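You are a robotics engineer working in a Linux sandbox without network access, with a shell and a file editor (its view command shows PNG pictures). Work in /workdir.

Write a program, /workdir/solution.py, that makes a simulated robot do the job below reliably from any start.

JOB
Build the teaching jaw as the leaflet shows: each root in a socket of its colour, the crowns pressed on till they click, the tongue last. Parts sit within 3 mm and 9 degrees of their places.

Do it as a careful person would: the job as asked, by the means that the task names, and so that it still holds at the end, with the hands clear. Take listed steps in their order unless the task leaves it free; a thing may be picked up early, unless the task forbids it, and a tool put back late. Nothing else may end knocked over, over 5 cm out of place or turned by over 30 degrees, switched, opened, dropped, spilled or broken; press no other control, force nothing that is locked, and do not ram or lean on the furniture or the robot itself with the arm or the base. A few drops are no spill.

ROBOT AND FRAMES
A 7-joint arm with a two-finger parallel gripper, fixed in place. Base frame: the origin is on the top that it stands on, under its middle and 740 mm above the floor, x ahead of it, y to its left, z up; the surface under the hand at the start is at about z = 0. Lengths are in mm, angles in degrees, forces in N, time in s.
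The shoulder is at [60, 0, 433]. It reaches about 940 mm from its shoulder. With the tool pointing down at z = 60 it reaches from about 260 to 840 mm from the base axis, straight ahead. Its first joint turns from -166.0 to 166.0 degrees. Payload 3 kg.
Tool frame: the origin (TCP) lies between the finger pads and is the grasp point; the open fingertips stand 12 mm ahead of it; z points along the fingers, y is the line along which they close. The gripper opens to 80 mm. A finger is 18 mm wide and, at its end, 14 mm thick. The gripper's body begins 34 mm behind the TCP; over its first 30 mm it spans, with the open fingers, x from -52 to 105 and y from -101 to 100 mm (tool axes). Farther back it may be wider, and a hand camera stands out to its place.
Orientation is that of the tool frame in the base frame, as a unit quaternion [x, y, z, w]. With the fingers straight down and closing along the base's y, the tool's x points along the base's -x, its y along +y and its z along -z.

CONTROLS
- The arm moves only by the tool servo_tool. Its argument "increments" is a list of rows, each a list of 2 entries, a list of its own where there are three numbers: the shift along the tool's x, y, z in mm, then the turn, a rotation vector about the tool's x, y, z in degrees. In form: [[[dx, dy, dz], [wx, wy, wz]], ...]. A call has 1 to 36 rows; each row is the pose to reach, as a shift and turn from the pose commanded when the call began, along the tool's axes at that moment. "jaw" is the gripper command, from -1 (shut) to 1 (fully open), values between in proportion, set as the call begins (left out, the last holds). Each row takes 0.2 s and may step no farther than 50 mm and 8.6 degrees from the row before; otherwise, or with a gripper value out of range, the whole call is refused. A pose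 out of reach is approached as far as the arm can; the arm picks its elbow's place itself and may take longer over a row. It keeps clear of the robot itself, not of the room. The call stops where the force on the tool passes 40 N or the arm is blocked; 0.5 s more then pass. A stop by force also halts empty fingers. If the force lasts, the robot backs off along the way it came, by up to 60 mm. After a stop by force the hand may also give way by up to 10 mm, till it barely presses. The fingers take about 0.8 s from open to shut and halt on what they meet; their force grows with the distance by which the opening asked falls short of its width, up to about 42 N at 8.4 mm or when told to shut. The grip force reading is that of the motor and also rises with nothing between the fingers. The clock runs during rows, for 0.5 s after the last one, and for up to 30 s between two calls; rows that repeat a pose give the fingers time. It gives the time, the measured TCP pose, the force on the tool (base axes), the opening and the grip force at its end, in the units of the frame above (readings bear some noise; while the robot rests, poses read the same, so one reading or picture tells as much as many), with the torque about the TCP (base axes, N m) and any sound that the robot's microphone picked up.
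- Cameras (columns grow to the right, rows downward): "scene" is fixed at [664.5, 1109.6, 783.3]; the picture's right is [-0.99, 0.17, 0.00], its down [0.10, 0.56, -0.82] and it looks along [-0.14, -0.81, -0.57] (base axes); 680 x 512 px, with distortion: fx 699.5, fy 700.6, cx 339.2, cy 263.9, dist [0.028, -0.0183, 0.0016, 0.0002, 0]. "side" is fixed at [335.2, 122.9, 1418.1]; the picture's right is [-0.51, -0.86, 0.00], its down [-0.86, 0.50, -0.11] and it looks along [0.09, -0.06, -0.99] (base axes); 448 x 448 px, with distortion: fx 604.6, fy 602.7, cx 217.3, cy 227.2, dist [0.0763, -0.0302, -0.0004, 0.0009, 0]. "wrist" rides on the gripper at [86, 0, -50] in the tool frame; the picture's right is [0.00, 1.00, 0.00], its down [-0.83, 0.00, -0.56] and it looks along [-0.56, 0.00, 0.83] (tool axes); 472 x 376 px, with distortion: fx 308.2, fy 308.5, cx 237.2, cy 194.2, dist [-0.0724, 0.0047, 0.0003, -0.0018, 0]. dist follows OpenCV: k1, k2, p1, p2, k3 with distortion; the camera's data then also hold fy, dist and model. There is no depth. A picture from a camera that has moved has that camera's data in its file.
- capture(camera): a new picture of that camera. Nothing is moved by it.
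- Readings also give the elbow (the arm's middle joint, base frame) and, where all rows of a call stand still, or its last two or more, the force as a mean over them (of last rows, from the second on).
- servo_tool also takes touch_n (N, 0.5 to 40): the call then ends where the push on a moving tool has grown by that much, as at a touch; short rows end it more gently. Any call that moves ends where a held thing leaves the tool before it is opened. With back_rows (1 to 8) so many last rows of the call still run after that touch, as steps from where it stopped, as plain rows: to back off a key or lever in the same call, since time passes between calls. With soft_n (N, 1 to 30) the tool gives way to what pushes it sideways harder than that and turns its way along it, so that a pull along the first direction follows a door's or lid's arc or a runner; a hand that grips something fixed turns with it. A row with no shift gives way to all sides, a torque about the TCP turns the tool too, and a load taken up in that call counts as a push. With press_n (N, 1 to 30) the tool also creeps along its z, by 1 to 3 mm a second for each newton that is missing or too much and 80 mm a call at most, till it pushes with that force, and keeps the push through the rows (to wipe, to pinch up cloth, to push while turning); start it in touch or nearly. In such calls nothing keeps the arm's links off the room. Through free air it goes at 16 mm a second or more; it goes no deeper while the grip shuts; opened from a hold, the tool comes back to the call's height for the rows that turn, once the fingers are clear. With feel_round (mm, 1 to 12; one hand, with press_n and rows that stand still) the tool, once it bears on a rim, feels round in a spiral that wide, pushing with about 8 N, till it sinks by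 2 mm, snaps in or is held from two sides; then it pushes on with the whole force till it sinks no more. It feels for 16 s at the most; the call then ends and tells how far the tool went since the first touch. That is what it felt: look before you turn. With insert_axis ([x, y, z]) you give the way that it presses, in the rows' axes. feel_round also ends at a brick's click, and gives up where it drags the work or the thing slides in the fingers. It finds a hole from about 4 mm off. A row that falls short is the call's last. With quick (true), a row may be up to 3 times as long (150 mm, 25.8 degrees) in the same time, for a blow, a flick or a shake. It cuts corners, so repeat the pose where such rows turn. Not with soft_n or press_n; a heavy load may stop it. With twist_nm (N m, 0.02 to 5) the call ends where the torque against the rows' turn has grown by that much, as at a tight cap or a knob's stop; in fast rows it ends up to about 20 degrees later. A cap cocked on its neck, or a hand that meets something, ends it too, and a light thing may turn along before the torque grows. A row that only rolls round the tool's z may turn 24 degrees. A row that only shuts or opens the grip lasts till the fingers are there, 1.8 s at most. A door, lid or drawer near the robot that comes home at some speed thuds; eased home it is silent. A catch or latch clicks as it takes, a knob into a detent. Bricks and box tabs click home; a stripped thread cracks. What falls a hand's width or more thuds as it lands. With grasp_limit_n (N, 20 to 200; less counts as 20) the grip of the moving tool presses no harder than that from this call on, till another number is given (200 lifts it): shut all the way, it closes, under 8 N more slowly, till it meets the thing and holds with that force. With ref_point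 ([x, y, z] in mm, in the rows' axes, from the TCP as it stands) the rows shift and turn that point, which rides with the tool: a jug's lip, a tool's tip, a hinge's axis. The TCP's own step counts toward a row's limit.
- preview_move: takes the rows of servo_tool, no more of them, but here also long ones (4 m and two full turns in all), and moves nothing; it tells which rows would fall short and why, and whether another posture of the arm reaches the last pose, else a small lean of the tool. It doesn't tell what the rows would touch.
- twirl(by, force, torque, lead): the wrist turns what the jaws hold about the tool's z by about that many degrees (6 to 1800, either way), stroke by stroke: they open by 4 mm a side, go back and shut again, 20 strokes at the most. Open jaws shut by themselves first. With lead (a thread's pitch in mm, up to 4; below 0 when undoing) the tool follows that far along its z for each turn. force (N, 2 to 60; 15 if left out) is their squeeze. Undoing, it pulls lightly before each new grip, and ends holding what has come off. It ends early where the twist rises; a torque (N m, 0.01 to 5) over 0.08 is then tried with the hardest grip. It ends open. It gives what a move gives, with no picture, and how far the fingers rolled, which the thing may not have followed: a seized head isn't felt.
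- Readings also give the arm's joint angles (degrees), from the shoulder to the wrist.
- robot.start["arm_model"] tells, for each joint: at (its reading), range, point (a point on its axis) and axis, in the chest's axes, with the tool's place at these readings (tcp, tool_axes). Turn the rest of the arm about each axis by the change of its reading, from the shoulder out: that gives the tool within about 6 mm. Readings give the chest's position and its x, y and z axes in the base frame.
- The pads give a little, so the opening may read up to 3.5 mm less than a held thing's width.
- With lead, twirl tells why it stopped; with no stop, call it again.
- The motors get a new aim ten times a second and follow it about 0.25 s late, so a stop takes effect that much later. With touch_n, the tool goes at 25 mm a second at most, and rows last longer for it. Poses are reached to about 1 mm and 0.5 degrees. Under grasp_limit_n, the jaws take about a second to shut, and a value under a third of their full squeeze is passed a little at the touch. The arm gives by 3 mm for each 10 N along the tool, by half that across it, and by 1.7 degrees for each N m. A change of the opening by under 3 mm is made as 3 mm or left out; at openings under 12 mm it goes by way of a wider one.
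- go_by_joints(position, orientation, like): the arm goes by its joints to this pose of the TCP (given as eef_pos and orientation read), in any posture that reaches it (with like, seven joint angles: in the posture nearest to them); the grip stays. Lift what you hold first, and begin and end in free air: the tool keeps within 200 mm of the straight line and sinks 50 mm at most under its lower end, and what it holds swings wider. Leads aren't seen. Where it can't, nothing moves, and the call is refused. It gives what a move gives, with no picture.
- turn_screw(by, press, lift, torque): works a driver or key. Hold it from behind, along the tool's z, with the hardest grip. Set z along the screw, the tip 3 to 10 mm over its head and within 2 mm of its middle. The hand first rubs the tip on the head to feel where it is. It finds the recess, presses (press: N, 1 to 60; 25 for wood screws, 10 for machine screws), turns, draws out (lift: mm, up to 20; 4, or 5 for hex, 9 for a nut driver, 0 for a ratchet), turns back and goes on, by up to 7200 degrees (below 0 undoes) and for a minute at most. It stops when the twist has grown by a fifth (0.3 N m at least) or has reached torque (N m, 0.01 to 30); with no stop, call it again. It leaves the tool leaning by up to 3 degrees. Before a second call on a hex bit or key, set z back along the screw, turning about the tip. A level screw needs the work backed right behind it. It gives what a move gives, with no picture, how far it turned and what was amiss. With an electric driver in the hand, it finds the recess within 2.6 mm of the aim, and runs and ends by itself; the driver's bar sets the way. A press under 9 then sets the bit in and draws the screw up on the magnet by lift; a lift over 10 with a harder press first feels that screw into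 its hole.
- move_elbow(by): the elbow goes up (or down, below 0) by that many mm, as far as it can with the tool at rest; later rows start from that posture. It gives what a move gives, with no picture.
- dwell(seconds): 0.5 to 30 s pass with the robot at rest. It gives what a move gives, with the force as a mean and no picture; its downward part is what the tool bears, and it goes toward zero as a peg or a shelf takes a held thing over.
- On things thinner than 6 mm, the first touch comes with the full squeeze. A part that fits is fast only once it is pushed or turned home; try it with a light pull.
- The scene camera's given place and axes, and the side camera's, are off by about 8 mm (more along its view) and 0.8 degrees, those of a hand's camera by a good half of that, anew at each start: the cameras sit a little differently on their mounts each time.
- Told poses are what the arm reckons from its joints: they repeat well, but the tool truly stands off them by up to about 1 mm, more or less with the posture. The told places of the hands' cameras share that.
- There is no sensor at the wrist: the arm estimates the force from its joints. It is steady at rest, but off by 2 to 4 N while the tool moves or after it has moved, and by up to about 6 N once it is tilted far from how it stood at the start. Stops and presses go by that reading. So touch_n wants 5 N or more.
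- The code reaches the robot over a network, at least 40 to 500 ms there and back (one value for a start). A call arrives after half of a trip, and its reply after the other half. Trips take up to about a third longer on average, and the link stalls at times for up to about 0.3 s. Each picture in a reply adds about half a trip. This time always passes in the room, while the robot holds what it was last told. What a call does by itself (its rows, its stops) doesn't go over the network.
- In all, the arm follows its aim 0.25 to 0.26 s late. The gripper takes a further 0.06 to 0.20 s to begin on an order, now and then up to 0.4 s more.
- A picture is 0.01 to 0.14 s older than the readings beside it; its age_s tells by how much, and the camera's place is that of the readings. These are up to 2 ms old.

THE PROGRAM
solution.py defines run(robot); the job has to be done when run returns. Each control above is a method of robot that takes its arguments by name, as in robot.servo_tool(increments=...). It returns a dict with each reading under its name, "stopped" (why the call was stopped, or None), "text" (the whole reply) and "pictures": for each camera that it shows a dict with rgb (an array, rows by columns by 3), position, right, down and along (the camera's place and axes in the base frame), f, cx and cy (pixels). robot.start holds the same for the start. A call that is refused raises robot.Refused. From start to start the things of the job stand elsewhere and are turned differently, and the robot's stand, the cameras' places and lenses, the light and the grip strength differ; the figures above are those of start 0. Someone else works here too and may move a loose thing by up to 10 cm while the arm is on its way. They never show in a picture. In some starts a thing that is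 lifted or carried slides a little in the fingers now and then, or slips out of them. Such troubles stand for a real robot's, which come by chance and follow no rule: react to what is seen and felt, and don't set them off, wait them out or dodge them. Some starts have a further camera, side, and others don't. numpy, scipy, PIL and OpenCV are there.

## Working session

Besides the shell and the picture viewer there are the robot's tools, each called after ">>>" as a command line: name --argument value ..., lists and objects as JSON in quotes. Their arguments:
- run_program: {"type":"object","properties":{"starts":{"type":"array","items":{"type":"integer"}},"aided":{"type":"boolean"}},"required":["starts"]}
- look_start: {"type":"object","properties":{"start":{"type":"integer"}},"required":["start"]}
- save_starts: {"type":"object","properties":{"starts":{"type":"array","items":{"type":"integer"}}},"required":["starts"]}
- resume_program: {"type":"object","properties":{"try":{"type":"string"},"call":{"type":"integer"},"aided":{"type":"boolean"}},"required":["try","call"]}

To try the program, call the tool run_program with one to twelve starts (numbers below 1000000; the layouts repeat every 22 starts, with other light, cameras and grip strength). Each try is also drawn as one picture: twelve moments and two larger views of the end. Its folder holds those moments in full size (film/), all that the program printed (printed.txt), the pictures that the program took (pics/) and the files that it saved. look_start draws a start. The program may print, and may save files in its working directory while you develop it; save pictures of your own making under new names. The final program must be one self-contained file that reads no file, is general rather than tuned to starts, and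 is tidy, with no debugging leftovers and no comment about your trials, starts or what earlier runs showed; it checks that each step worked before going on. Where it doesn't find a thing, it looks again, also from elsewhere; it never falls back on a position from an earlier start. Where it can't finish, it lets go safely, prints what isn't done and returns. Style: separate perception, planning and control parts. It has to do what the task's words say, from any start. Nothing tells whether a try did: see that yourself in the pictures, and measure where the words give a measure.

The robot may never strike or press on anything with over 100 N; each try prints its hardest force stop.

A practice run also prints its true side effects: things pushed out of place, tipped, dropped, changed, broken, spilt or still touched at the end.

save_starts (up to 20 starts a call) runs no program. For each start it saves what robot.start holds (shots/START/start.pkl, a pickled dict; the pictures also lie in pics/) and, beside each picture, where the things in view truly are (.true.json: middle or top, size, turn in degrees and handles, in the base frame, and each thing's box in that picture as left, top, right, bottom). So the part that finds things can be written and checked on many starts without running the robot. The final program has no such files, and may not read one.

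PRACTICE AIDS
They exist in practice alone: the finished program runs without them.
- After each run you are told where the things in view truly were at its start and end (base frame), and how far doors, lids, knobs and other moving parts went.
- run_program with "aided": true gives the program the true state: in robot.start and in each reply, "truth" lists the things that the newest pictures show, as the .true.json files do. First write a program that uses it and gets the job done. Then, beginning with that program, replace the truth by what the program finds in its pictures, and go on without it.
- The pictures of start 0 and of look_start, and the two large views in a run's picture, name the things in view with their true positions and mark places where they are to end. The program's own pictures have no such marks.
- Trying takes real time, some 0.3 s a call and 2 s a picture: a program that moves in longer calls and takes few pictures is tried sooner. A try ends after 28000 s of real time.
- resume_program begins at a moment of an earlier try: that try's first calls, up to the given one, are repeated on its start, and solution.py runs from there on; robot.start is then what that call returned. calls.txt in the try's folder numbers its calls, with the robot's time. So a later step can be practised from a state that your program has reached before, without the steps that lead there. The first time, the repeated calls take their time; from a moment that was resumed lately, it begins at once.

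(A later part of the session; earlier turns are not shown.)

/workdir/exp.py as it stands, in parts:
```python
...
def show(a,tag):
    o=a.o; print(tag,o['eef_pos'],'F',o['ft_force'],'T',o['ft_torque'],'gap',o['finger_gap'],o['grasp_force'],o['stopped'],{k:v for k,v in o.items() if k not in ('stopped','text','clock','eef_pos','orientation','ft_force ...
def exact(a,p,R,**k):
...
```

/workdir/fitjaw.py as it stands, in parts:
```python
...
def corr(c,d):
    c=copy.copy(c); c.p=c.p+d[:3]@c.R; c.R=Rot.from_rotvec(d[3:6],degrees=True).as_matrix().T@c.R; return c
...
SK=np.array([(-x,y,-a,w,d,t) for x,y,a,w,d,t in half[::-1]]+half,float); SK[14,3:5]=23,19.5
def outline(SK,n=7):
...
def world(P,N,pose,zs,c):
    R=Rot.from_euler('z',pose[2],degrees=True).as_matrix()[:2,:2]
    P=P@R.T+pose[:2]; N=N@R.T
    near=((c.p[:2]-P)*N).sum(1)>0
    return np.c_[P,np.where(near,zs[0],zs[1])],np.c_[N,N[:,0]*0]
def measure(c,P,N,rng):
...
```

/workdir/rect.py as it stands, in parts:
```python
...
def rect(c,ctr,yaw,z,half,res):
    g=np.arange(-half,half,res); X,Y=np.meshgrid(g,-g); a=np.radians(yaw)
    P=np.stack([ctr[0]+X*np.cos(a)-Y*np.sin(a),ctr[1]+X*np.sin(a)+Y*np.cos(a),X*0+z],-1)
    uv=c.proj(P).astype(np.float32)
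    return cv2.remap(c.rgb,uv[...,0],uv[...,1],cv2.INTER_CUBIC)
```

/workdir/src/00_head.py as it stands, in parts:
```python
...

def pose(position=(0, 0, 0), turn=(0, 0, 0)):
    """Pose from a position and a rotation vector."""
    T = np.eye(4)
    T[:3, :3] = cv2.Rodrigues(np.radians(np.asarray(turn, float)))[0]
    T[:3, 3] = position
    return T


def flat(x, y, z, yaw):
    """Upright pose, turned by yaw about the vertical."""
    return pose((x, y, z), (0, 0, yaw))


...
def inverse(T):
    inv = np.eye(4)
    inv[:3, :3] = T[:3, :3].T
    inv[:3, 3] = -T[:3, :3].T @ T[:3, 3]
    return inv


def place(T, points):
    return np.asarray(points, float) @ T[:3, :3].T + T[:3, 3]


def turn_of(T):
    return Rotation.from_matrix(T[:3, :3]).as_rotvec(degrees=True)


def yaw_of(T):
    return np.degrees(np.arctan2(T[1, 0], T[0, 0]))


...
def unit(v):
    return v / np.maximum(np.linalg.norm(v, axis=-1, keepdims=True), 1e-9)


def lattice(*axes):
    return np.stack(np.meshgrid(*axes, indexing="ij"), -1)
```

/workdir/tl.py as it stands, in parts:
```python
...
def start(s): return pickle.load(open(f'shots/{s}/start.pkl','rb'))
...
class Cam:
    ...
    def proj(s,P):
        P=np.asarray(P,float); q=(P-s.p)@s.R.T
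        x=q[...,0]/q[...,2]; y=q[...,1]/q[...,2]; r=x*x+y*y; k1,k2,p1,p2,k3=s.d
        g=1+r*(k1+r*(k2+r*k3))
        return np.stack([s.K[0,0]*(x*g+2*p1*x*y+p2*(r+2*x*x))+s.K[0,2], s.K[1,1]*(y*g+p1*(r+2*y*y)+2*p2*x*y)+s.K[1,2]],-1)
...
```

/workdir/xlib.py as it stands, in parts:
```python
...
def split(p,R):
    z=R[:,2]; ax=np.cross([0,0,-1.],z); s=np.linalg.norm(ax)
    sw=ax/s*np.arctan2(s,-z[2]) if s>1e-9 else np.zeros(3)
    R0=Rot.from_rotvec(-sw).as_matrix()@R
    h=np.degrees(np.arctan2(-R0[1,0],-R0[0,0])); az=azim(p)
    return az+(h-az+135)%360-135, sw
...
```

View /workdir/v/a.png

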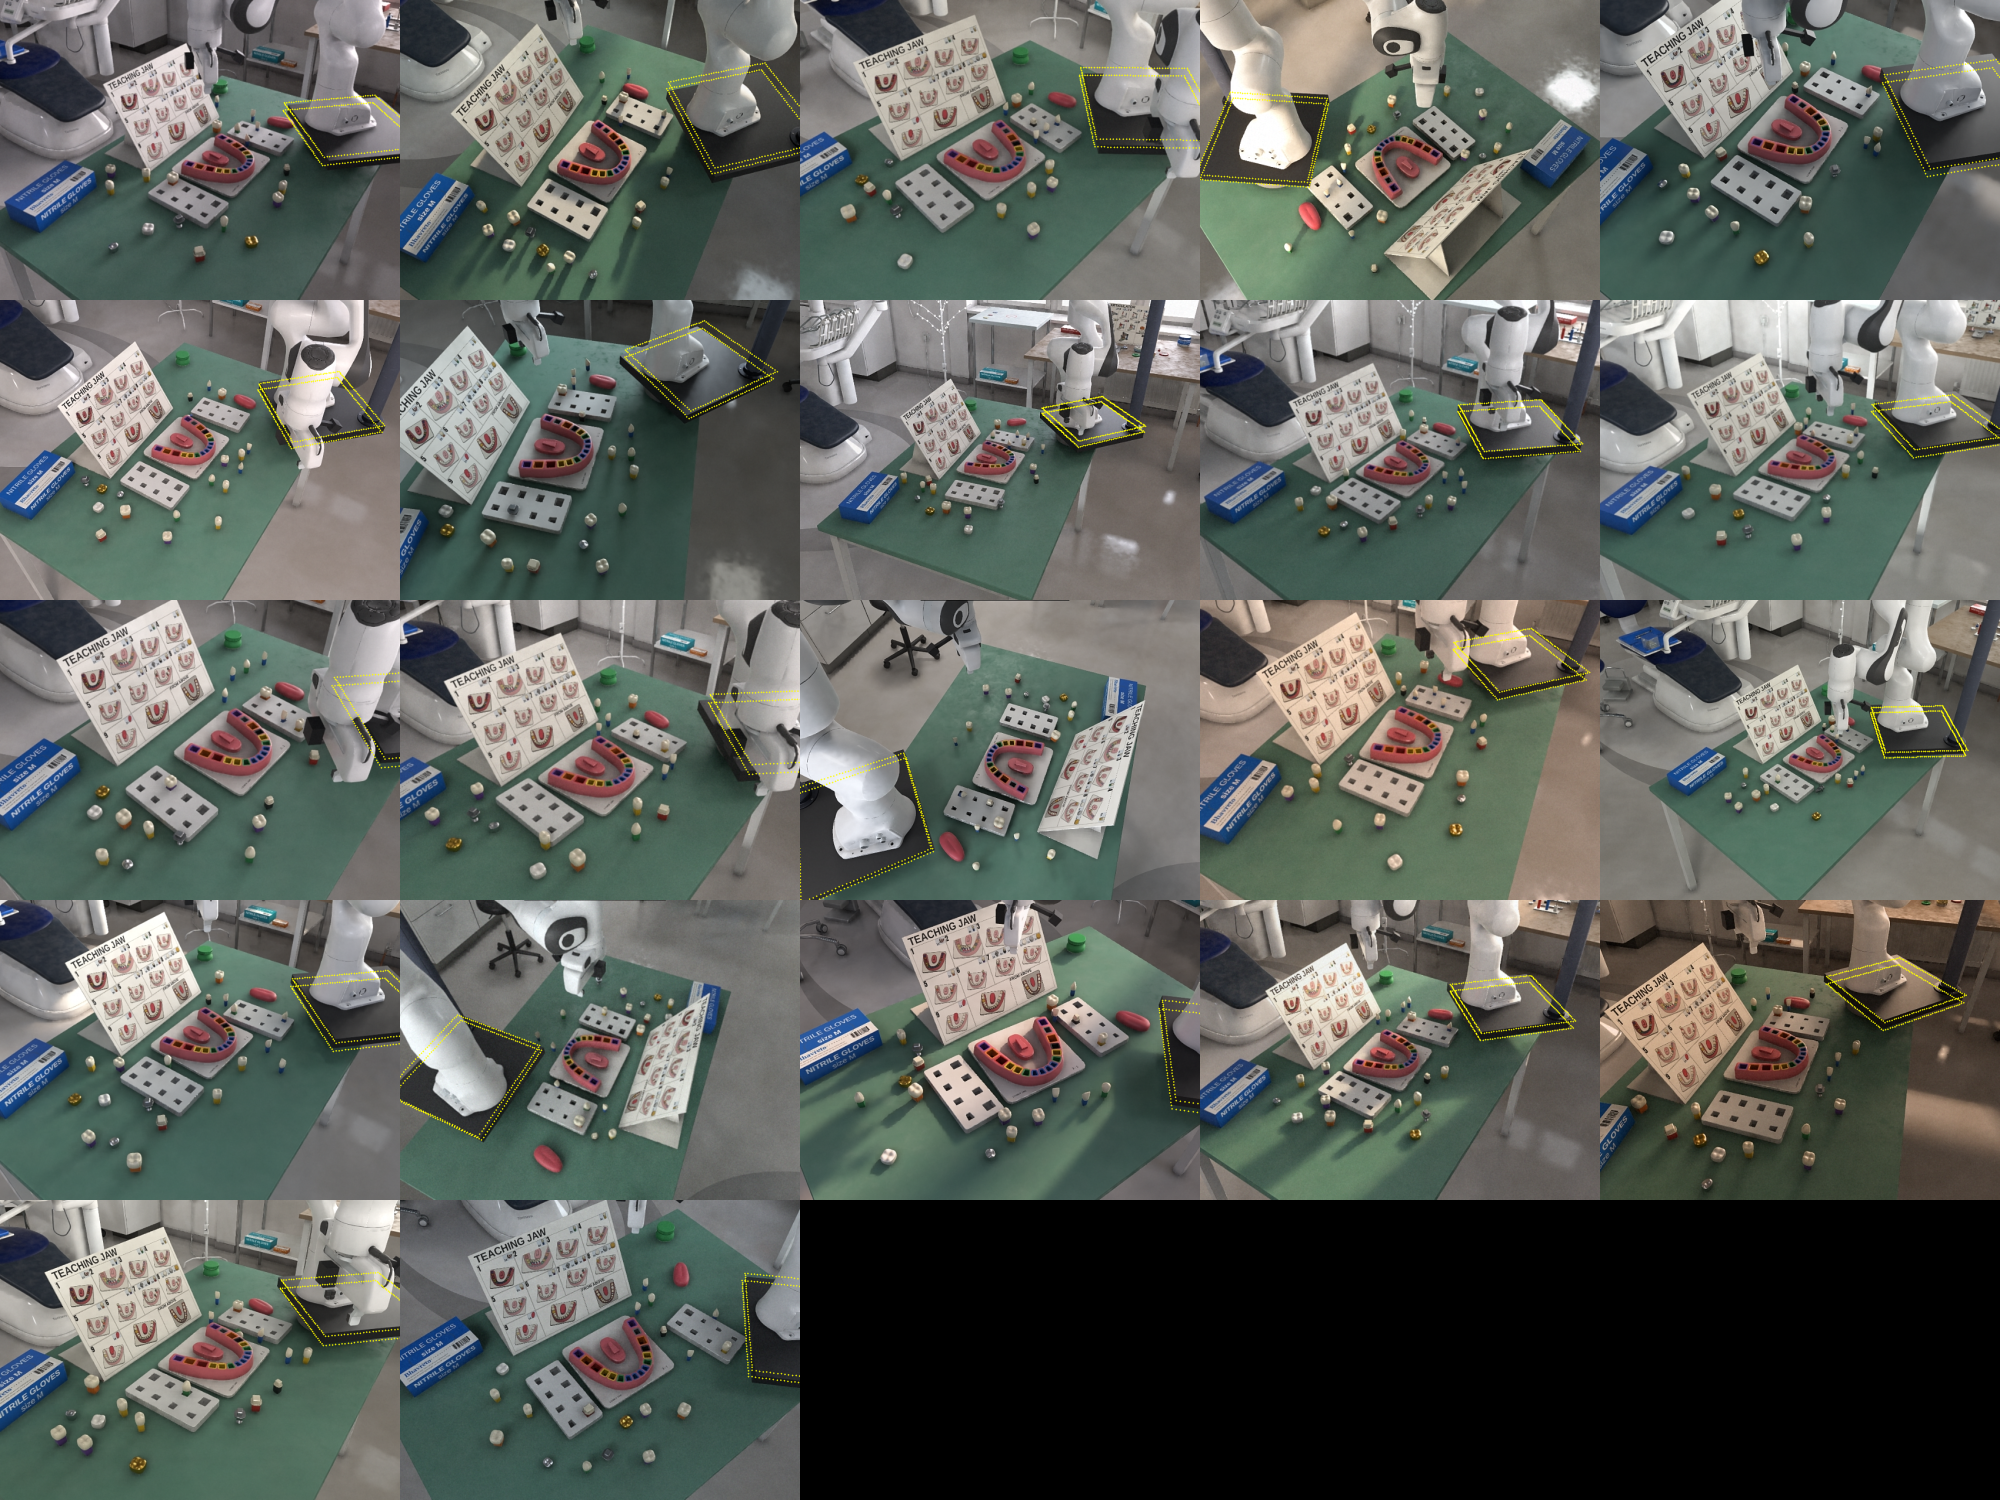

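```bash
cd /workdir; cat rect.py; cat > m1.py <<'EOF'
from fitjaw import *
import fitjaw
d=pickle.load(open('jawfit.pkl','rb')); SK=d['SK']; np.set_printoptions(suppress=True); print(SK.round(2))
S=pickle.load(open('runs/009_start16/shots.pkl','rb')); cams=[Cam(s['pic']) for s in S if s['name'] in('jaw','peg')]
he=np.zeros(6); pose=np.array([292,290,-90.]); zs=d['zs']; pv=np.zeros((len(cams),3))
P,N=outline(SK)
for it in range(9):
    M=[]
    for c0,v in zip(cams,pv):
        c=corr(c0,he); c.p=c.p+v; M.append(measure(c,*world(P,N,pose,zs,c),[5,4,3,2.4,2,1.6,1.5,1.5,1.5][it]))
    def res(x):
        r=[x[9:]*3]
        for c0,(uv,ok),vv in zip(cams,M,x[9:].reshape(-1,3)):
            c=corr(c0,x[:6]); c.p=c.p+vv; W,Nw=world(P,N,x[6:9],zs,c)
            a=c.proj(W); e=c.proj(W+np.cross(Nw,[0,0,1]))-a; n=np.c_[e[:,1],-e[:,0]]; n/=np.linalg.norm(n,axis=1,keepdims=True)
            r.append((((uv-a)*n).sum(1))[ok])
        return np.concatenate(r)
    o=least_squares(res,np.r_[he,pose,pv.ravel()],loss='soft_l1',f_scale=.4,max_nfev=10); he,pose,pv=o.x[:6],o.x[6:9],o.x[9:].reshape(-1,3)
    print(it,len(o.fun),np.median(abs(o.fun)).round(3),he.round(2),pose.round(2),zs)
pickle.dump(dict(he=he,pose=pose,pv=pv),open('jawfit16.pkl','wb'))
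C=[]
for c0,v in zip(cams,pv):
    c=corr(c0,he); c.p=c.p+v; C.append(c)
ims=[np.median([rect(c,pose[:2],pose[2],z,60,1/5) for c in C[5:9]+C[11:]],0)[:,120:480,::-1] for z in (26,30,34,40,44)]
cv2.imwrite('v/a.png',np.vstack([np.hstack(ims),np.hstack([cv2.resize(c.rgb[70:300,90:390,::-1],None,fx=2,fy=2,interpolation=cv2.INTER_CUBIC) for c in (C[6],C[9],C[10])])]).astype(np.uint8))
EOF
OMP_NUM_THREADS=1 python3 m1.py
```

```text
from tl import *
def rect(c,ctr,yaw,z,half,res):
    g=np.arange(-half,half,res); X,Y=np.meshgrid(g,-g); a=np.radians(yaw)
    P=np.stack([ctr[0]+X*np.cos(a)-Y*np.sin(a),ctr[1]+X*np.sin(a)+Y*np.cos(a),X*0+z],-1)
    uv=c.proj(P).astype(np.float32)
    return cv2.remap(c.rgb,uv[...,0],uv[...,1],cv2.INTER_CUBIC)
[[-92.32  54.64 -80.24  26.63  23.32   0.61]
 [-86.05  23.2  -77.64  30.35  26.72   0.15]
 [-77.98  -9.68 -73.43  29.91  26.6    0.28]
 [-68.94 -36.24 -66.37  20.87  24.95   3.58]
 [-58.54 -57.47 -59.41  20.69  24.8    3.8 ]
 [-44.92 -75.13 -43.59  18.77  23.08   8.32]
 [-27.85 -86.37 -24.34  16.06  19.65   7.93]
 [ -9.52 -91.26  -7.64  16.03  19.67   7.47]
 [  9.48 -91.23   7.49  16.06  19.71   7.43]
 [ 27.79 -86.26  23.86  16.07  19.75   7.06]
 [ 44.73 -74.97  43.57  18.75  23.19   7.18]
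 [ 58.52 -57.18  58.57  20.98  24.96   1.98]
 [ 68.76 -36.65  67.3   19.37  22.65  -0.39]
 [ 78.07  -9.73  73.11  30.3   26.8   -1.11]
 [ 86.32  23.17  77.87  23.99  20.94  -1.67]
 [ 92.46  54.54  80.13  26.61  23.38  -1.15]]
0 4359 0.509 [ 1.56 -1.7  -1.89  0.13  0.33  0.19] [290.99 289.58 -89.71] [42.64462701 42.60366487]
1 4622 0.32 [ 2.45 -2.3  -1.69  0.1   0.26  0.24] [290.42 289.51 -89.71] [42.64462701 42.60366487]
2 4654 0.279 [ 2.77 -2.43 -1.66  0.05  0.19  0.39] [290.4  289.53 -89.89] [42.64462701 42.60366487]
3 4633 0.271 [ 2.72 -2.42 -1.69  0.05  0.2   0.39] [290.39 289.52 -89.88] [42.64462701 42.60366487]
4 4614 0.253 [ 2.76 -2.4  -1.69  0.06  0.19  0.39] [290.39 289.53 -89.88] [42.64462701 42.60366487]
5 4587 0.252 [ 2.73 -2.39 -1.7   0.06  0.2   0.37] [290.38 289.52 -89.86] [42.64462701 42.60366487]
6 4578 0.252 [ 2.73 -2.39 -1.7   0.06  0.2   0.37] [290.38 289.52 -89.87] [42.64462701 42.60366487]
7 4579 0.249 [ 2.71 -2.39 -1.7   0.06  0.21  0.37] [290.38 289.52 -89.86] [42.64462701 42.60366487]
8 4579 0.249 [ 2.71 -2.39 -1.7   0.06  0.21  0.37] [290.38 289.52 -89.86] [42.64462701 42.60366487]
```

View /workdir/v/a.png

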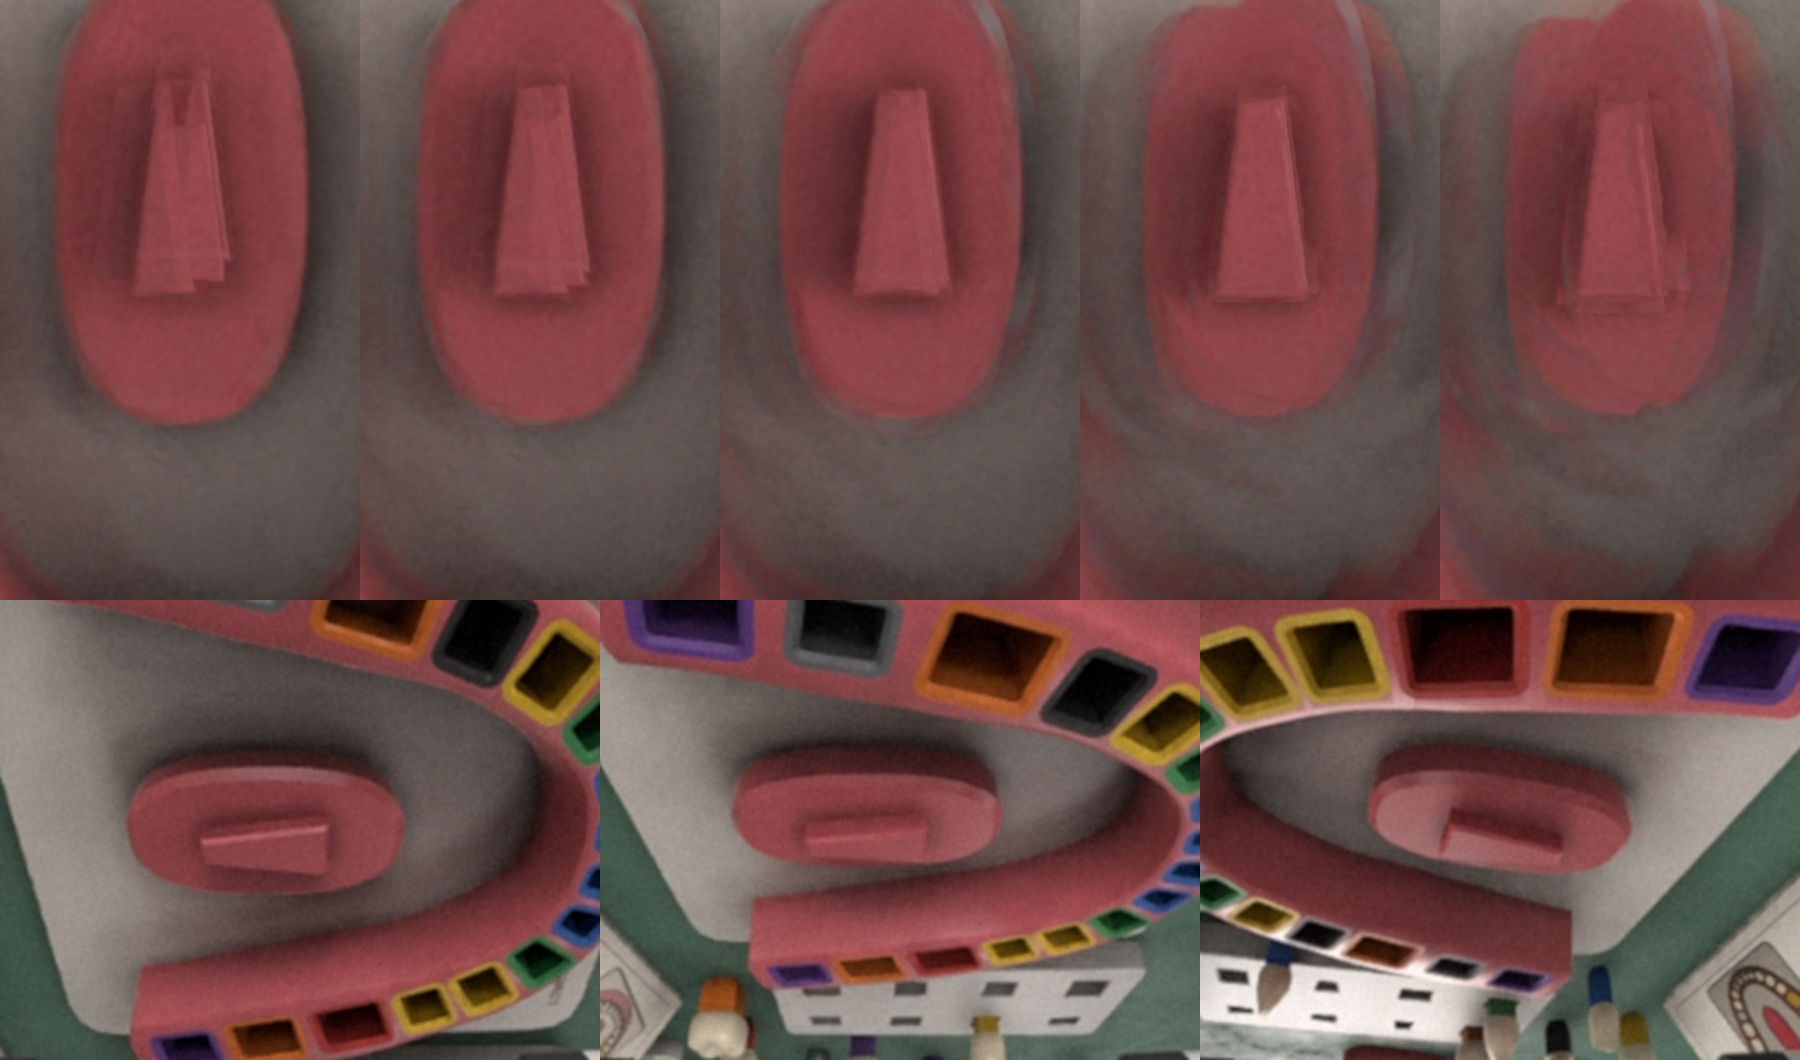

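```bash
cd /workdir; cat > m2.py <<'EOF'
from tl import *
L=[]
for s in range(22):
    st=start(s); R=Rot.from_quat(st['orientation']).as_matrix(); p=np.array(st['eef_pos'])
    for k,pic in st['pictures'].items():
        if k=='wrist': continue
        c=Cam(pic); d=R.T@(c.p-p); uv=c.proj(p+R@[0,0,-60]); 
        if 20<uv[0]<660 and 25<uv[1]<500: L.append((abs(d[1])/np.linalg.norm(d),s,k,c,R,p))
L.sort(key=lambda t:-t[0]); ims=[]
for q,s,k,c,R,p in L[:8]:
    g=np.arange(-130,130,.55); X,Z=np.meshgrid(g,g-90); uv=c.proj(p+np.stack([X,0*X,Z],-1)@R.T).astype(np.float32)
    im=cv2.remap(c.rgb,uv[...,0],uv[...,1],cv2.INTER_CUBIC)[:,:,::-1].copy(); im=(255*(im/255)**.7).astype(np.uint8)
    f=lambda x,z:(int((x+130)/.55),int((z+220)/.55))
    for x in range(-100,101,50):
        for z in range(-150,1,50): cv2.drawMarker(im,f(x,z),(0,0,255),0,6)
    cv2.circle(im,f(86,-50),3,(0,255,0),-1); cv2.putText(im,f'{s} {q:.2f}',(5,20),0,.6,(0,255,255),2); ims.append(im)
cv2.imwrite('v/a.png',np.vstack([np.hstack(ims[:4]),np.hstack(ims[4:])]))
EOF
python3 m2.py
```

```text
(no output)
```

View /workdir/v/a.png

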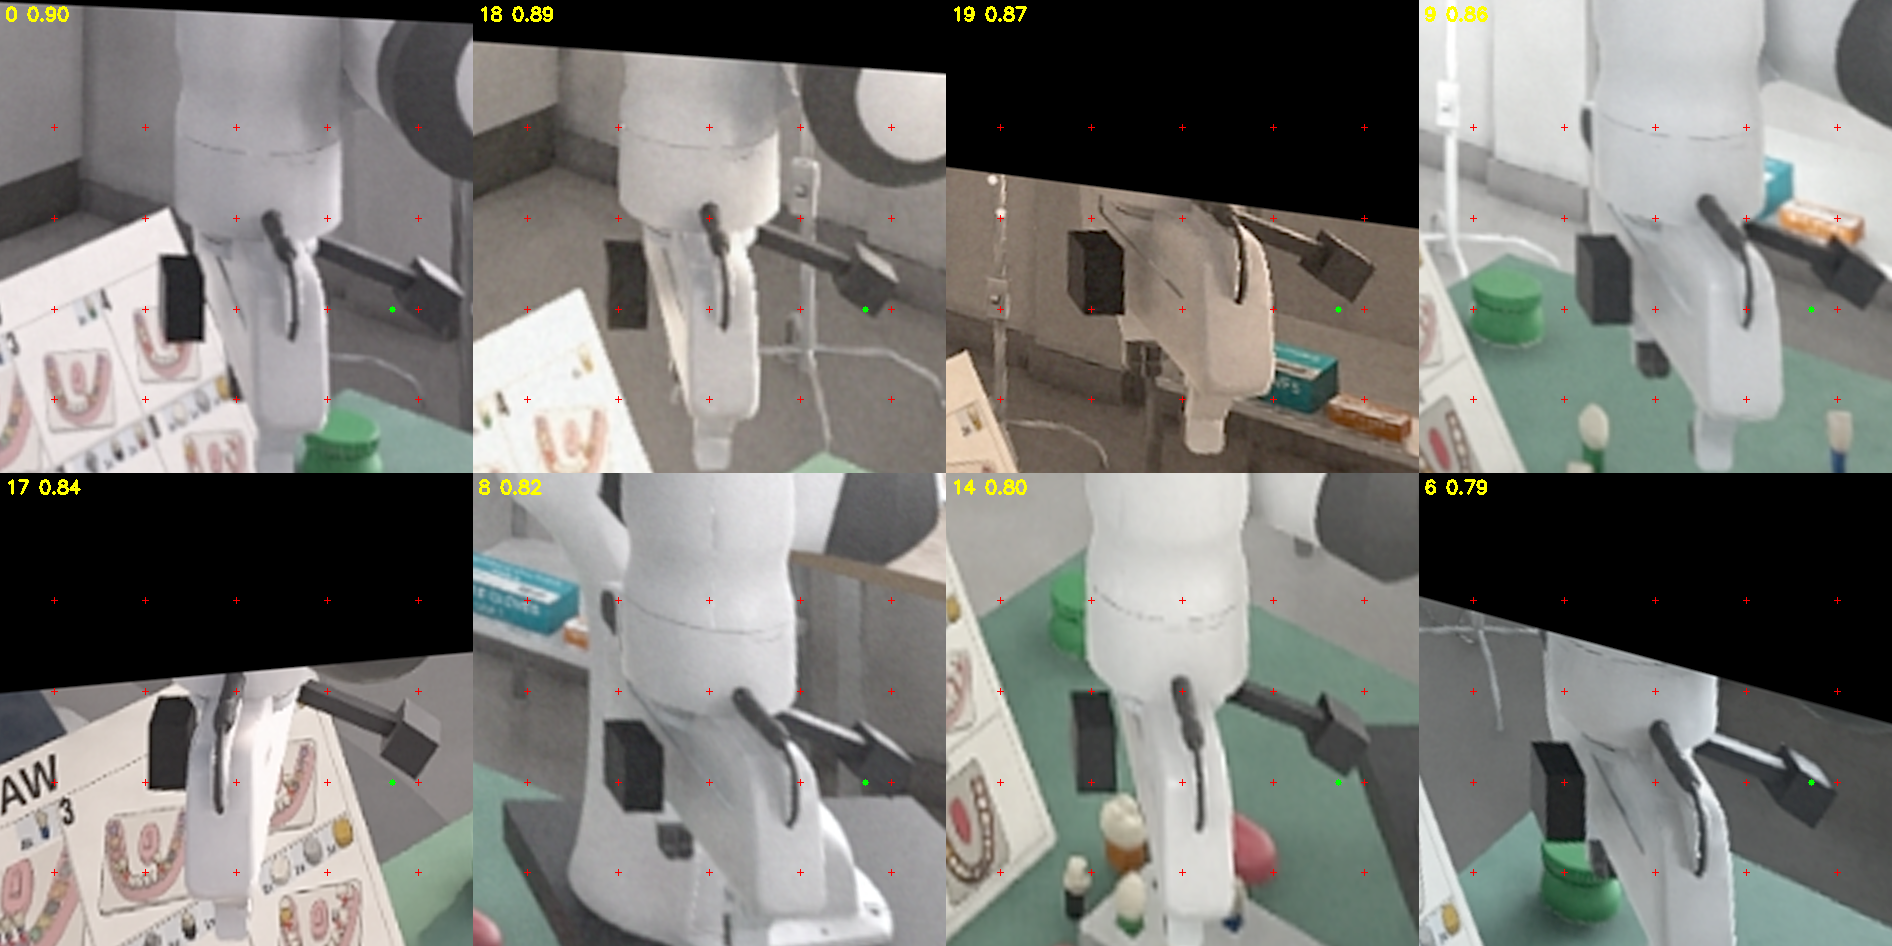

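```bash
cd /workdir
cat > src/10_shapes.py <<'EOF'

# ======================================================================================
# The kit: every thing is a set of convex pieces, each of one colour
# ======================================================================================

FACETS = unit(np.array([d for d in itertools.product((-1, 0, 1), repeat=3) if any(d)]
                       + [(x, y, 0) for x in (-2, -1, 1, 2) for y in (-2, -1, 1, 2) if abs(x) != abs(y)], float))


class Shape:
    def __init__(self, name, pieces):
        self.name = name
        self.colours = [colour for colour, _ in pieces]
        self.pieces = [corners for _, corners in pieces]
        self.bounds = np.array([(corners @ FACETS.T).max(0) for corners in self.pieces])
        self.corners = np.vstack(self.pieces)
        low, high = self.corners.min(0), self.corners.max(0)
        self.middle, self.half = (low + high) / 2, (high - low) / 2
        self.radius = np.linalg.norm(self.corners - self.middle, axis=1).max()


class Kind(Shape):
    """A part to be fitted: where it is held, where it goes and how hard it is pushed home."""

    def __init__(self, name, pieces, grip, places, foot=18.0, push=8, keyed=False):
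        super().__init__(name, pieces)
        self.grip, self.push, self.keyed = grip, push, keyed
        self.seats = [flat(x, y, foot, yaw) for x, y, yaw in places]


@dataclass(eq=False)
class Thing:
    shape: Shape
    pose: np.ndarray

    @property
    def middle(self):
        return place(self.pose, self.shape.middle)


def loft(z, x, y, power=2.0, taper=0.0, shift=0.0, corners=32):
    """Corners of a body through level rings, given their heights and half sizes; a high power squares them."""
    angle = (np.arange(corners) + 0.5) * 2 * np.pi / corners
    u, v = (np.sign(w) * np.abs(w) ** (2 / power) for w in (np.cos(angle), np.sin(angle)))
    z, x, y, shift = (column[:, None] for column in np.broadcast_arrays(np.atleast_1d(z), x, y, shift))
    return np.stack([u * (x - taper * v * y), shift + v * y, z + 0 * u], -1).reshape(-1, 3)


def block(x, y, z):
    return lattice(x, y, z).reshape(-1, 3).astype(float)


def root(colour, x, y, taper=0.0):
    inset = np.array([2.5, 1.2, 0, 0])
    return [(colour, loft([0, 2.4, 7, 24.6], x - inset, y - inset, 14, taper, corners=16))]


def cusps(colour, x, y, base, top, size):
    heights = [base, (base + 3 * top) / 4, top]
    hill = loft(heights, size[0] * np.array([1, 0.52, 0.18]), size[1] * np.array([1, 0.52, 0.18]), corners=12)
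    return [(colour, hill + (dx, dy, 0)) for dx in sorted({-x, x}) for dy in (-y, y)]


def molar_top(colour, base):
    body = loft(base + np.array([0, 3, 7, 11, 14.2]), [14.1, 15.3, 15.8, 15.6, 15.2],
                [13.2, 14.3, 14.8, 14.6, 14.2], 3.1)
    return [(colour, body)] + cusps(colour, 7.3, 7.0, base + 15, base + 18.2, (7.2, 7.0))


def premolar_top(colour, base):
    body = loft(base + np.array([0, 3, 6.5, 11.5, 16.5, 19.6]), [9.15, 9.96, 10.4, 10.6, 10.4, 9.6],
                [10.5, 11.4, 11.9, 12.1, 11.9, 11.6], 2.43)
    return [(colour, body)] + cusps(colour, 0, 7.2, base + 19.8, base + 23.5, (7.9, 5.4))


def stump(colour, collar, power, peg):
    return [(colour, loft([24.6, 27], *collar, power)),
            (colour, loft([27, 36.8, 38.5], peg[0] - np.array([0, 0, 1.1]), peg[1] - np.array([0, 0, 1.1]), 14,
                          corners=16))]


# The sockets along the arch: place (x, y, yaw) in the jaw's frame, colour, and half sizes and taper of the rim.
HALF_ARCH = [(-92.4, 54.6, -80.2), (-86.2, 23.2, -77.7), (-78.0, -9.7, -73.2), (-68.8, -36.5, -66.8),
             (-58.5, -57.3, -59.0), (-44.8, -75.05, -43.6), (-27.8, -86.3, -24.1), (-9.5, -91.25, -7.55)]
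ARCH = HALF_ARCH + [(-x, y, -yaw) for x, y, yaw in HALF_ARCH[::-1]]
ARCH_COLOURS = ("purple orange red yellow yellow green blue blue "
                "blue blue green yellow black orange metal purple").split()
RIM_SIZES = {"blue": (8.0, 9.85, 0.13), "green": (9.4, 11.55, 0.13), "yellow": (10.45, 12.45, 0),
             "black": (9.7, 11.3, 0), "orange": (15.15, 13.4, 0), "red": (14.95, 13.3, 0),
             "metal": (12.0, 10.45, 0), "purple": (13.3, 11.7, 0)}
RIM_HEIGHT, TRAY_HEIGHT, TRAY_FLOOR = 42.6, 18.0, 4.0


def sockets(colour):
    return [spot for spot, its in zip(ARCH, ARCH_COLOURS) if its == colour]


def gum():
    spots = [(-94.5, 71, -82)] + ARCH + [(94.5, 71, 82)]
    slices = [place(flat(x, y, 0, yaw), loft([8, 34, 42], 0, [21, 19, 15], 14, corners=8)) for x, y, yaw in spots]
    return [("pink", np.vstack(pair)) for pair in zip(slices, slices[1:])]


RIMS = Shape("socket rims", [
    (colour, place(flat(x, y, 0, yaw), loft(RIM_HEIGHT, *RIM_SIZES[colour][:2], 12, RIM_SIZES[colour][2])))
    for (x, y, yaw), colour in zip(ARCH, ARCH_COLOURS)])
JAW = Shape("jaw", [("grey", loft([0, 8], 120, 116, 24, shift=-2.5)),
                    ("pink", loft([8, 24, 27], [24.5, 24.5, 23], [46, 46, 44.5], 2.7, shift=21)),
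                    ("pink", loft([27, 36.5], 7, 20.4, 40, 0.105, 21, corners=8))] + gum())
TRAY = Shape("tray", [("grey", loft([0, TRAY_HEIGHT], 97.5, 52.5, 24))])
TRAY_HOLES = block([-69, -23, 23, 69], [-23, 23], [TRAY_FLOOR])
LEAFLET = Shape("leaflet", [("grey", place(pose(turn=(-28, 0, 0)), block([-210, 210], [0, 2], [0, 297])))])
STAND = Shape("stand", [("black", block([-200, 145], [-125, 215], [70, 100])),
                        ("grey", loft([0, 500], 90, 90) + (60, 0, 0))])

INCISOR = Kind("incisor", root("blue", 4.7, 6.1, 0.135) + [("ivory", loft(
    [24.6, 27.5, 30, 34, 39, 44, 48, 49.7], [5.9, 6.6, 7.2, 7.7, 8.3, 8.5, 8.3, 7.6],
    [7.4, 8.4, 8.6, 8.4, 6.8, 4.3, 1.9, 0.9], 2.5, shift=[0, 0, 0, 0, -0.55, -1.3, -1.9, -1.8]))],
    37.0, sockets("blue"), keyed=True)
CANINE = Kind("canine", root("green", 5.9, 7.75, 0.13) + [("ivory", loft(
    [24.6, 27.5, 30, 35, 40, 44, 48, 51, 52.4], [7.3, 8.0, 8.6, 9.7, 10.1, 9.3, 6.6, 3.1, 0.5],
    [9.3, 10.25, 10.55, 10.3, 8.9, 6.9, 4.5, 2.5, 1.0], 2.45, shift=[0, 0, 0, 0, -0.3, -0.8, -1.3, -1.6, -1.9]))],
    37.0, sockets("green"), keyed=True)
PREMOLAR = Kind("premolar", root("yellow", 7.05, 8.45) + premolar_top("ivory", 24.5), 38.0, sockets("yellow"))
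MOLAR = Kind("molar", root("orange", 11.45, 9.8) + molar_top("ivory", 27.8), 38.0, sockets("orange"))
WISDOM = Kind("wisdom tooth", root("purple", 9.55, 8.05) + [("ivory", loft(
    [24.5, 27.5, 30, 34, 38, 40], [12.25, 13.4, 13.8, 13.9, 13.7, 13.4], [11.4, 12.45, 12.9, 13.0, 12.8, 12.45],
    3.05))] + cusps("ivory", 6.5, 6.4, 41.1, 44.2, (6.1, 5.9)), 38.0, sockets("purple"))
IMPLANT = Kind("implant", [("metal", loft([0, 2, 16], [5.2, 6.7, 6.7], [5.2, 6.7, 6.7], corners=16)),
                           ("metal", loft([16, 24.6], 8.6, 6.5, 14, corners=16))]
               + stump("metal", (13.8, 12.9), 3, (7.7, 6.25)), 40.5, sockets("metal"))
PREMOLAR_STUMP = Kind("premolar stump", root("black", 6.6, 8.1) + stump("ivory", (9.2, 10.5), 2.43, (5.65, 6.9)),
                      40.5, sockets("black"))
MOLAR_STUMP = Kind("molar stump", root("red", 11.4, 9.8) + stump("ivory", (13.8, 12.9), 3, (9.9, 8.95)),
                   40.5, sockets("red"))
WHITE_CROWN = Kind("white crown", molar_top("ivory", 0), 14.5, sockets("metal"), 45.0, 28)
STEEL_CROWN = Kind("steel crown", premolar_top("metal", -3), 14.5, sockets("black"), 45.0, 28)
GOLD_CROWN = Kind("gold crown", molar_top("gold", 0), 14.5, sockets("red"), 45.0, 28)
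TONGUE = Kind("tongue", [("pink", loft([0, 3, 8, 13, 18, 22, 24], [19, 22, 24, 23, 19, 13, 7],
                                       [43, 47, 48, 48, 43, 34, 22], 2.4, -0.05, corners=40))],
              15.0, [(0, 21, 0)], 27.0, 12, keyed=True)

# The leaflet's steps, in its order.
KINDS = [INCISOR, CANINE, PREMOLAR, MOLAR, WISDOM, IMPLANT, PREMOLAR_STUMP, MOLAR_STUMP,
         WHITE_CROWN, STEEL_CROWN, GOLD_CROWN, TONGUE]


def hand_balls(gap):
    """The hand as balls (x, y, z, radius) in the tool's frame; the fingers come first."""
    def balls(radius, x, y, z):
        points = block(x, y, z)
        return np.c_[points, np.full(len(points), radius)]

    finger = np.vstack([balls(2, [-7, -2.3, 2.3, 7], [2, 7, 12], [10, 5, 0]),
                        balls(4, [-5, 0, 5], [4, 12], [-6, -12]), balls(6, [-4, 4], [7, 18], [-20, -28])])
    finger[:, 1] += gap / 2
    return np.vstack([finger, finger * (1, -1, 1, 1),
                      balls(10, [-11, 11], np.linspace(-91, 91, 17), [-44]),
                      balls(26, [0], np.linspace(-76, 76, 7), [-62, -85]),
                      balls(7, [-46, -36], [-11, 0, 11], [-48, -60, -72]),
                      balls(18, [91], [-7, 7], [-58]), balls(14, [60], [0], [-78]),
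                      balls(50, [0], [0], [-125, -165]), balls(58, [0], [0], [-205, -245])])

EOF
cat > src/20_view.py <<'EOF'

# ======================================================================================
# Perception: pictures
# ======================================================================================

CAMERA_MOUNT = pose((86, 0, -50), (0, -34.18, 0)) @ pose(turn=(0, 0, 90))


class Camera:
    """A camera's lens, and the correction to its told place once that has been measured."""

    def __init__(self, picture):
        self.K = np.array([[picture["f"], 0, picture["cx"]], [0, picture.get("fy", picture["f"]), picture["cy"]],
                           [0, 0, 1.0]])
        self.size = picture["rgb"].shape[1::-1]
        distortion = np.array(picture.get("dist", np.zeros(5)), float)
        self.maps = cv2.initUndistortRectifyMap(self.K, distortion, None, self.K, self.size, cv2.CV_32FC1)
        self.correction = np.eye(4)
        self.cast = np.zeros(3, np.float32)


class View:
    """An undistorted picture as log brightness, redness and blueness, and the place it was taken from."""

    def __init__(self, camera, picture, gap=None):
        self.camera = camera
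        self.told = pose(picture["position"])
        axes = np.transpose([picture["right"], picture["down"], picture["along"]])
        self.told[:3, :3] = Rotation.from_matrix(axes).as_matrix()
        rgb = cv2.remap(picture["rgb"].astype(np.float32), *camera.maps, cv2.INTER_CUBIC,
                        borderMode=cv2.BORDER_REPLICATE)
        red, green, blue = cv2.split(np.log(cv2.GaussianBlur(rgb.clip(0), (0, 0), 0.5) + 12))
        self.tones = np.dstack([(red + green + blue) / 3, red - green, blue - green])
        self.usable = np.pad(np.ones(np.subtract(red.shape, 4), np.uint8), 2)
        if gap is not None:
            for side in (-1, 1):
                finger = np.vstack([block([-10, 10], [-1, 16], [13, -10]), block([-12, 12], [0, 30], [-25])])
                finger = (finger + (0, gap / 2, 0)) * (1, side, 1)
                self.paint(self.usable, place(self.told @ inverse(CAMERA_MOUNT), finger), 0)

    @property
    def pose(self):
        return self.told @ self.camera.correction

    @property
    def eye(self):
        return self.pose[:3, 3]

    def project(self, points):
        rays = place(inverse(self.pose), points) @ self.camera.K.T
        return rays[..., :2] / np.maximum(rays[..., 2:], 1e-3)

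    def paint(self, image, corners, value):
        """Fills the silhouette of a convex body."""
        hull = cv2.convexHull(np.clip(self.project(corners) * 16, -1e6, 1e6).astype(np.int32))
        cv2.fillConvexPoly(image, hull, value, shift=4)

    def sees(self, points):
        return sample(self.usable, self.project(points)) > 0


def sample(image, pixels):
    """The image's values at these pixels, and zero outside it."""
    count = pixels.size // 2
    width = min(max(count, 1), 4096)
    rows = np.zeros((-(-max(count, 1) // width) * width, 2), np.float32)
    rows[:count] = pixels.reshape(-1, 2).clip(-9, 9999)
    values = cv2.remap(image, rows.reshape(-1, width, 2), None, cv2.INTER_LINEAR)
    return values.reshape(len(rows), -1)[:count].reshape(pixels.shape[:-1] + image.shape[2:])


def blocked(eyes, points, T, bounds):
    """Which lines of sight pass through one of the convex pieces with these bounds at pose T."""
    eyes, points = place(inverse(T), eyes), place(inverse(T), points)
    slope = ((points - eyes) @ FACETS.T)[..., None, :] + 1e-9
    crossing = (bounds - (eyes @ FACETS.T)[..., None, :]) / slope
    enter = np.where(slope < 0, crossing, 0).max(-1)
    leave = np.where(slope > 0, crossing, 0.997).min(-1)
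    return (enter < np.minimum(leave, 0.997)).any(-1)


def hidden(eye, points, things):
    """Which points lie behind or inside one of the things."""
    result = np.zeros(len(points), bool)
    sight = unit(points - eye)
    for thing in things:
        near = np.linalg.norm(np.cross(sight, thing.middle - eye), axis=1) < thing.shape.radius
        if near.any():
            result[near] |= blocked(eye, points[near], thing.pose, thing.shape.bounds)
    return result

EOF
python3 - <<'EOF'
import re
src=open('/workdir/src/00_head.py').read()+open('/workdir/src/10_shapes.py').read()+open('/workdir/src/20_view.py').read()
exec(src)
print(CAMERA_MOUNT.round(2))
import pickle
st=pickle.load(open('/workdir/shots/0/start.pkl','rb')); print(st['pictures']['wrist'].keys())
EOF
```

```text
[[  0.    -0.83  -0.56  86.  ]
 [  1.     0.     0.     0.  ]
 [  0.    -0.56   0.83 -50.  ]
 [  0.     0.     0.     1.  ]]
dict_keys(['position', 'right', 'down', 'along', 'f', 'cx', 'cy', 'fy', 'dist', 'model', 'age_s', 'rgb'])
```

```bash
cd /workdir; cat > build.sh <<'EOF'
#!/bin/sh
cd /workdir && cat src/[0-9]*.py > prog.py
EOF
chmod +x build.sh; ./build.sh; python3 - <<'EOF'
from prog import *
import pickle
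np.set_printoptions(suppress=True,precision=2)
for s in range(22):
    st=pickle.load(open(f'/workdir/shots/{s}/start.pkl','rb')); p=st['pictures']['wrist']
    T=pose(st['eef_pos']); T[:3,:3]=Rotation.from_quat(st['orientation']).as_matrix()
    v=View(Camera(p),p); M=inverse(T)@v.told
    print(s,M[:3,3],turn_of(inverse(CAMERA_MOUNT)@M),p['f'],p['rgb'].shape,st['eef_pos'],list(st['pictures']),round(yaw_of(T)))
EOF
```

```text
0 [ 85.8    0.5  -49.93] [-0.11 -0.09 -0.01] 308.2 (376, 472, 3) [480.8, 62.3, 301.8] ['scene', 'wrist', 'side'] 180
1 [ 85.7    0.47 -49.8 ] [-0.06 -0.07  0.14] 308.2 (376, 472, 3) [443.3, -196.7, 350.3] ['scene', 'wrist', 'side'] -180
2 [ 86.3  -0.5 -49.8] [-0.08  0.05 -0.09] 308.2 (376, 472, 3) [82.1, 428.4, 278.0] ['scene', 'wrist', 'side'] 180
3 [ 86.6   0.9 -49.7] [-0.03  0.    0.06] 308.2 (376, 472, 3) [480.7, 67.3, 318.0] ['scene', 'wrist', 'side'] 180
4 [ 86.5  -0.2 -49.8] [-0.03  0.07  0.06] 308.2 (376, 472, 3) [484.8, -20.7, 257.9] ['scene', 'wrist', 'side'] 180
5 [ 86.4   0.6 -50.1] [-0.03  0.03  0.04] 308.2 (376, 472, 3) [278.5, 449.5, 325.9] ['scene', 'wrist', 'side'] 180
6 [ 85.4   -0.56 -49.8 ] [-0.03 -0.01  0.03] 308.2 (376, 472, 3) [478.1, -78.4, 268.5] ['scene', 'wrist', 'side'] -180
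7 [ 86.2   -0.63 -50.  ] [-0.11  0.    0.06] 308.2 (376, 472, 3) [284.6, 369.3, 305.4] ['scene', 'wrist', 'side'] -180
8 [ 86.9    0.6  -50.03] [-0.01  0.02 -0.  ] 308.2 (376, 472, 3) [180.7, 364.7, 319.1] ['scene', 'wrist', 'side'] 180
9 [ 85.8   -0.23 -50.  ] [ 0.05  0.   -0.01] 308.2 (376, 472, 3) [451.8, 176.2, 276.8] ['scene', 'wrist', 'side'] -180
10 [ 85.6   -0.37 -50.1 ] [-0.03 -0.01 -0.02] 308.2 (376, 472, 3) [364.7, 349.2, 257.9] ['scene', 'wrist', 'side'] 180
11 [ 85.6    0.37 -49.9 ] [-0.04 -0.1   0.03] 308.2 (376, 472, 3) [236.3, 397.9, 260.5] ['scene', 'wrist', 'side'] -180
12 [ 87.1   -0.2  -49.97] [ 0.06  0.08 -0.03] 308.2 (376, 472, 3) [425.9, 340.4, 282.9] ['scene', 'wrist', 'side'] 180
13 [ 85.5   -0.23 -49.9 ] [-0.03 -0.1  -0.05] 308.2 (376, 472, 3) [431.3, 346.4, 332.0] ['scene', 'wrist', 'side'] -180
14 [ 85.5  -0.9 -49.8] [ 0.03 -0.04 -0.01] 308.2 (376, 472, 3) [362.2, 322.8, 327.2] ['scene', 'wrist', 'side'] 180
15 [ 87.     0.07 -49.97] [0.03 0.02 0.1 ] 308.2 (376, 472, 3) [465.3, -48.8, 347.0] ['scene', 'wrist', 'side'] -180
16 [ 86.7   -0.3  -49.73] [-0.11  0.05  0.03] 308.2 (376, 472, 3) [243.3, 376.9, 299.7] ['scene', 'wrist', 'side'] 180
17 [ 85.8   -0.63 -50.  ] [-0.01  0.01 -0.02] 308.2 (376, 472, 3) [549.3, -107.5, 246.7] ['scene', 'wrist', 'side'] -180
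18 [ 86.5  -0.5 -49.6] [-0.03  0.07  0.09] 308.2 (376, 472, 3) [484.7, 15.7, 313.3] ['scene', 'wrist', 'side'] 180
19 [ 85.7  -0.1 -49.9] [-0.14  0.06 -0.03] 308.2 (376, 472, 3) [485.1, 10.6, 338.5] ['scene', 'wrist', 'side'] 180
20 [ 86.8   0.4 -49.8] [-0.02  0.07  0.09] 308.2 (376, 472, 3) [243.5, 411.3, 305.1] ['scene', 'wrist', 'side'] 180
21 [ 86.5   0.7 -49.7] [-0.06  0.11 -0.05] 308.2 (376, 472, 3) [482.0, -53.8, 342.4] ['scene', 'wrist', 'side'] 180
```

```bash
cd /workdir; python3 - <<'EOF'
from prog import *
import pickle
np.set_printoptions(suppress=True,precision=2)
for f in ('009_start16','006_start0'):
  for s in pickle.load(open(f'runs/{f}/shots.pkl','rb'))[:16]:
    p=s['pic']
    if p['rgb'].shape[0]!=376: continue
    T=pose(s['pos']); T[:3,:3]=s['R']
    v=View(Camera(p),p); M=inverse(T)@v.told
    print(s['name'],M[:3,3],turn_of(inverse(CAMERA_MOUNT)@M),round(yaw_of(T)),p['age_s'])
EOF
```

```text
jaw [ 86.7    0.49 -50.12] [-0.13 -0.15 -0.19] -180 0.043
jaw [ 86.78   0.3  -49.53] [-0.11  0.01 -0.07] -120 0.019
jaw [ 85.98   0.95 -49.76] [-0.08 -0.11  0.04] -60 0.019
jaw [ 85.76   0.85 -50.12] [ 0.06 -0.15  0.1 ] 0 0.045
jaw [ 86.14  -0.84 -50.04] [-0.    0.14 -0.13] 120 0.015
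peg [ 86.9   -0.13 -50.05] [-0.03  0.    0.16] -180 0.014
peg [ 86.48   0.7  -50.01] [-0.13 -0.01  0.02] -90 0.041
peg [ 85.3    0.57 -50.2 ] [0.03 0.01 0.03] 0 0.02
peg [ 86.45  -0.88 -49.88] [-0.12  0.11 -0.04] 120 0.03
peg [ 86.91   0.43 -50.23] [ 0.04 -0.03  0.05] -90 0.016
peg [ 86.1   -0.51 -50.05] [ 0.01 -0.06  0.08] 105 0.022
peg [ 86.54  -0.34 -49.94] [-0.    0.05 -0.1 ] 180 0.035
tongue [ 86.28  -0.97 -50.27] [ 0.02  0.13 -0.33] 77 0.021
tongue [ 86.62  -0.34 -49.81] [-0.13  0.03  0.02] 167 0.041
tongue [ 86.69   0.94 -50.03] [-0.02 -0.1   0.11] -103 0.047
tongue [ 85.47   0.51 -49.85] [-0.01 -0.05  0.08] -13 0.04
jaw [ 85.83   0.91 -49.99] [-0.06  0.11 -0.02] 80 0.033
jaw [ 85.3    0.03 -50.17] [-0.11 -0.02 -0.03] 135 0.041
jaw [ 85.4   -0.3  -50.35] [-0.15 -0.09 -0.07] 180 0.024
jaw [ 85.26  -0.73 -50.  ] [ 0.   -0.05  0.02] -135 0.037
jaw [ 86.29  -0.6  -49.75] [-0.01 -0.09 -0.04] -90 0.03
jaw [ 86.59  -0.38 -49.89] [ 0.06  0.06 -0.03] -45 0.033
jaw [ 86.73   0.1  -50.02] [0.1  0.06 0.15] 0 0.032
jaw [ 85.66  -0.18 -49.98] [-0.16  0.02  0.02] -180 0.027
jaw [ 85.41   0.55 -50.1 ] [-0.1  -0.03  0.02] 135 0.04
jaw [ 85.94   0.61 -49.78] [-0.17  0.09  0.05] 90 0.016
pstump [ 86.01   0.34 -50.21] [-0.12 -0.01  0.  ] 118 0.043
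pstump [ 85.84   0.72 -49.56] [-0.14  0.05 -0.  ] 143 0.033
pstump [ 86.15  -0.43 -50.04] [ 0.06 -0.07  0.01] -102 0.045
pstump [ 86.25  -0.62 -49.82] [0.07 0.02 0.04] -72 0.039
pstump [ 86.42  -0.67 -49.8 ] [-0.01 -0.07  0.01] -42 0.039
pstump [ 86.58  -0.09 -49.95] [ 0.03 -0.02  0.06] -12 0.023
```

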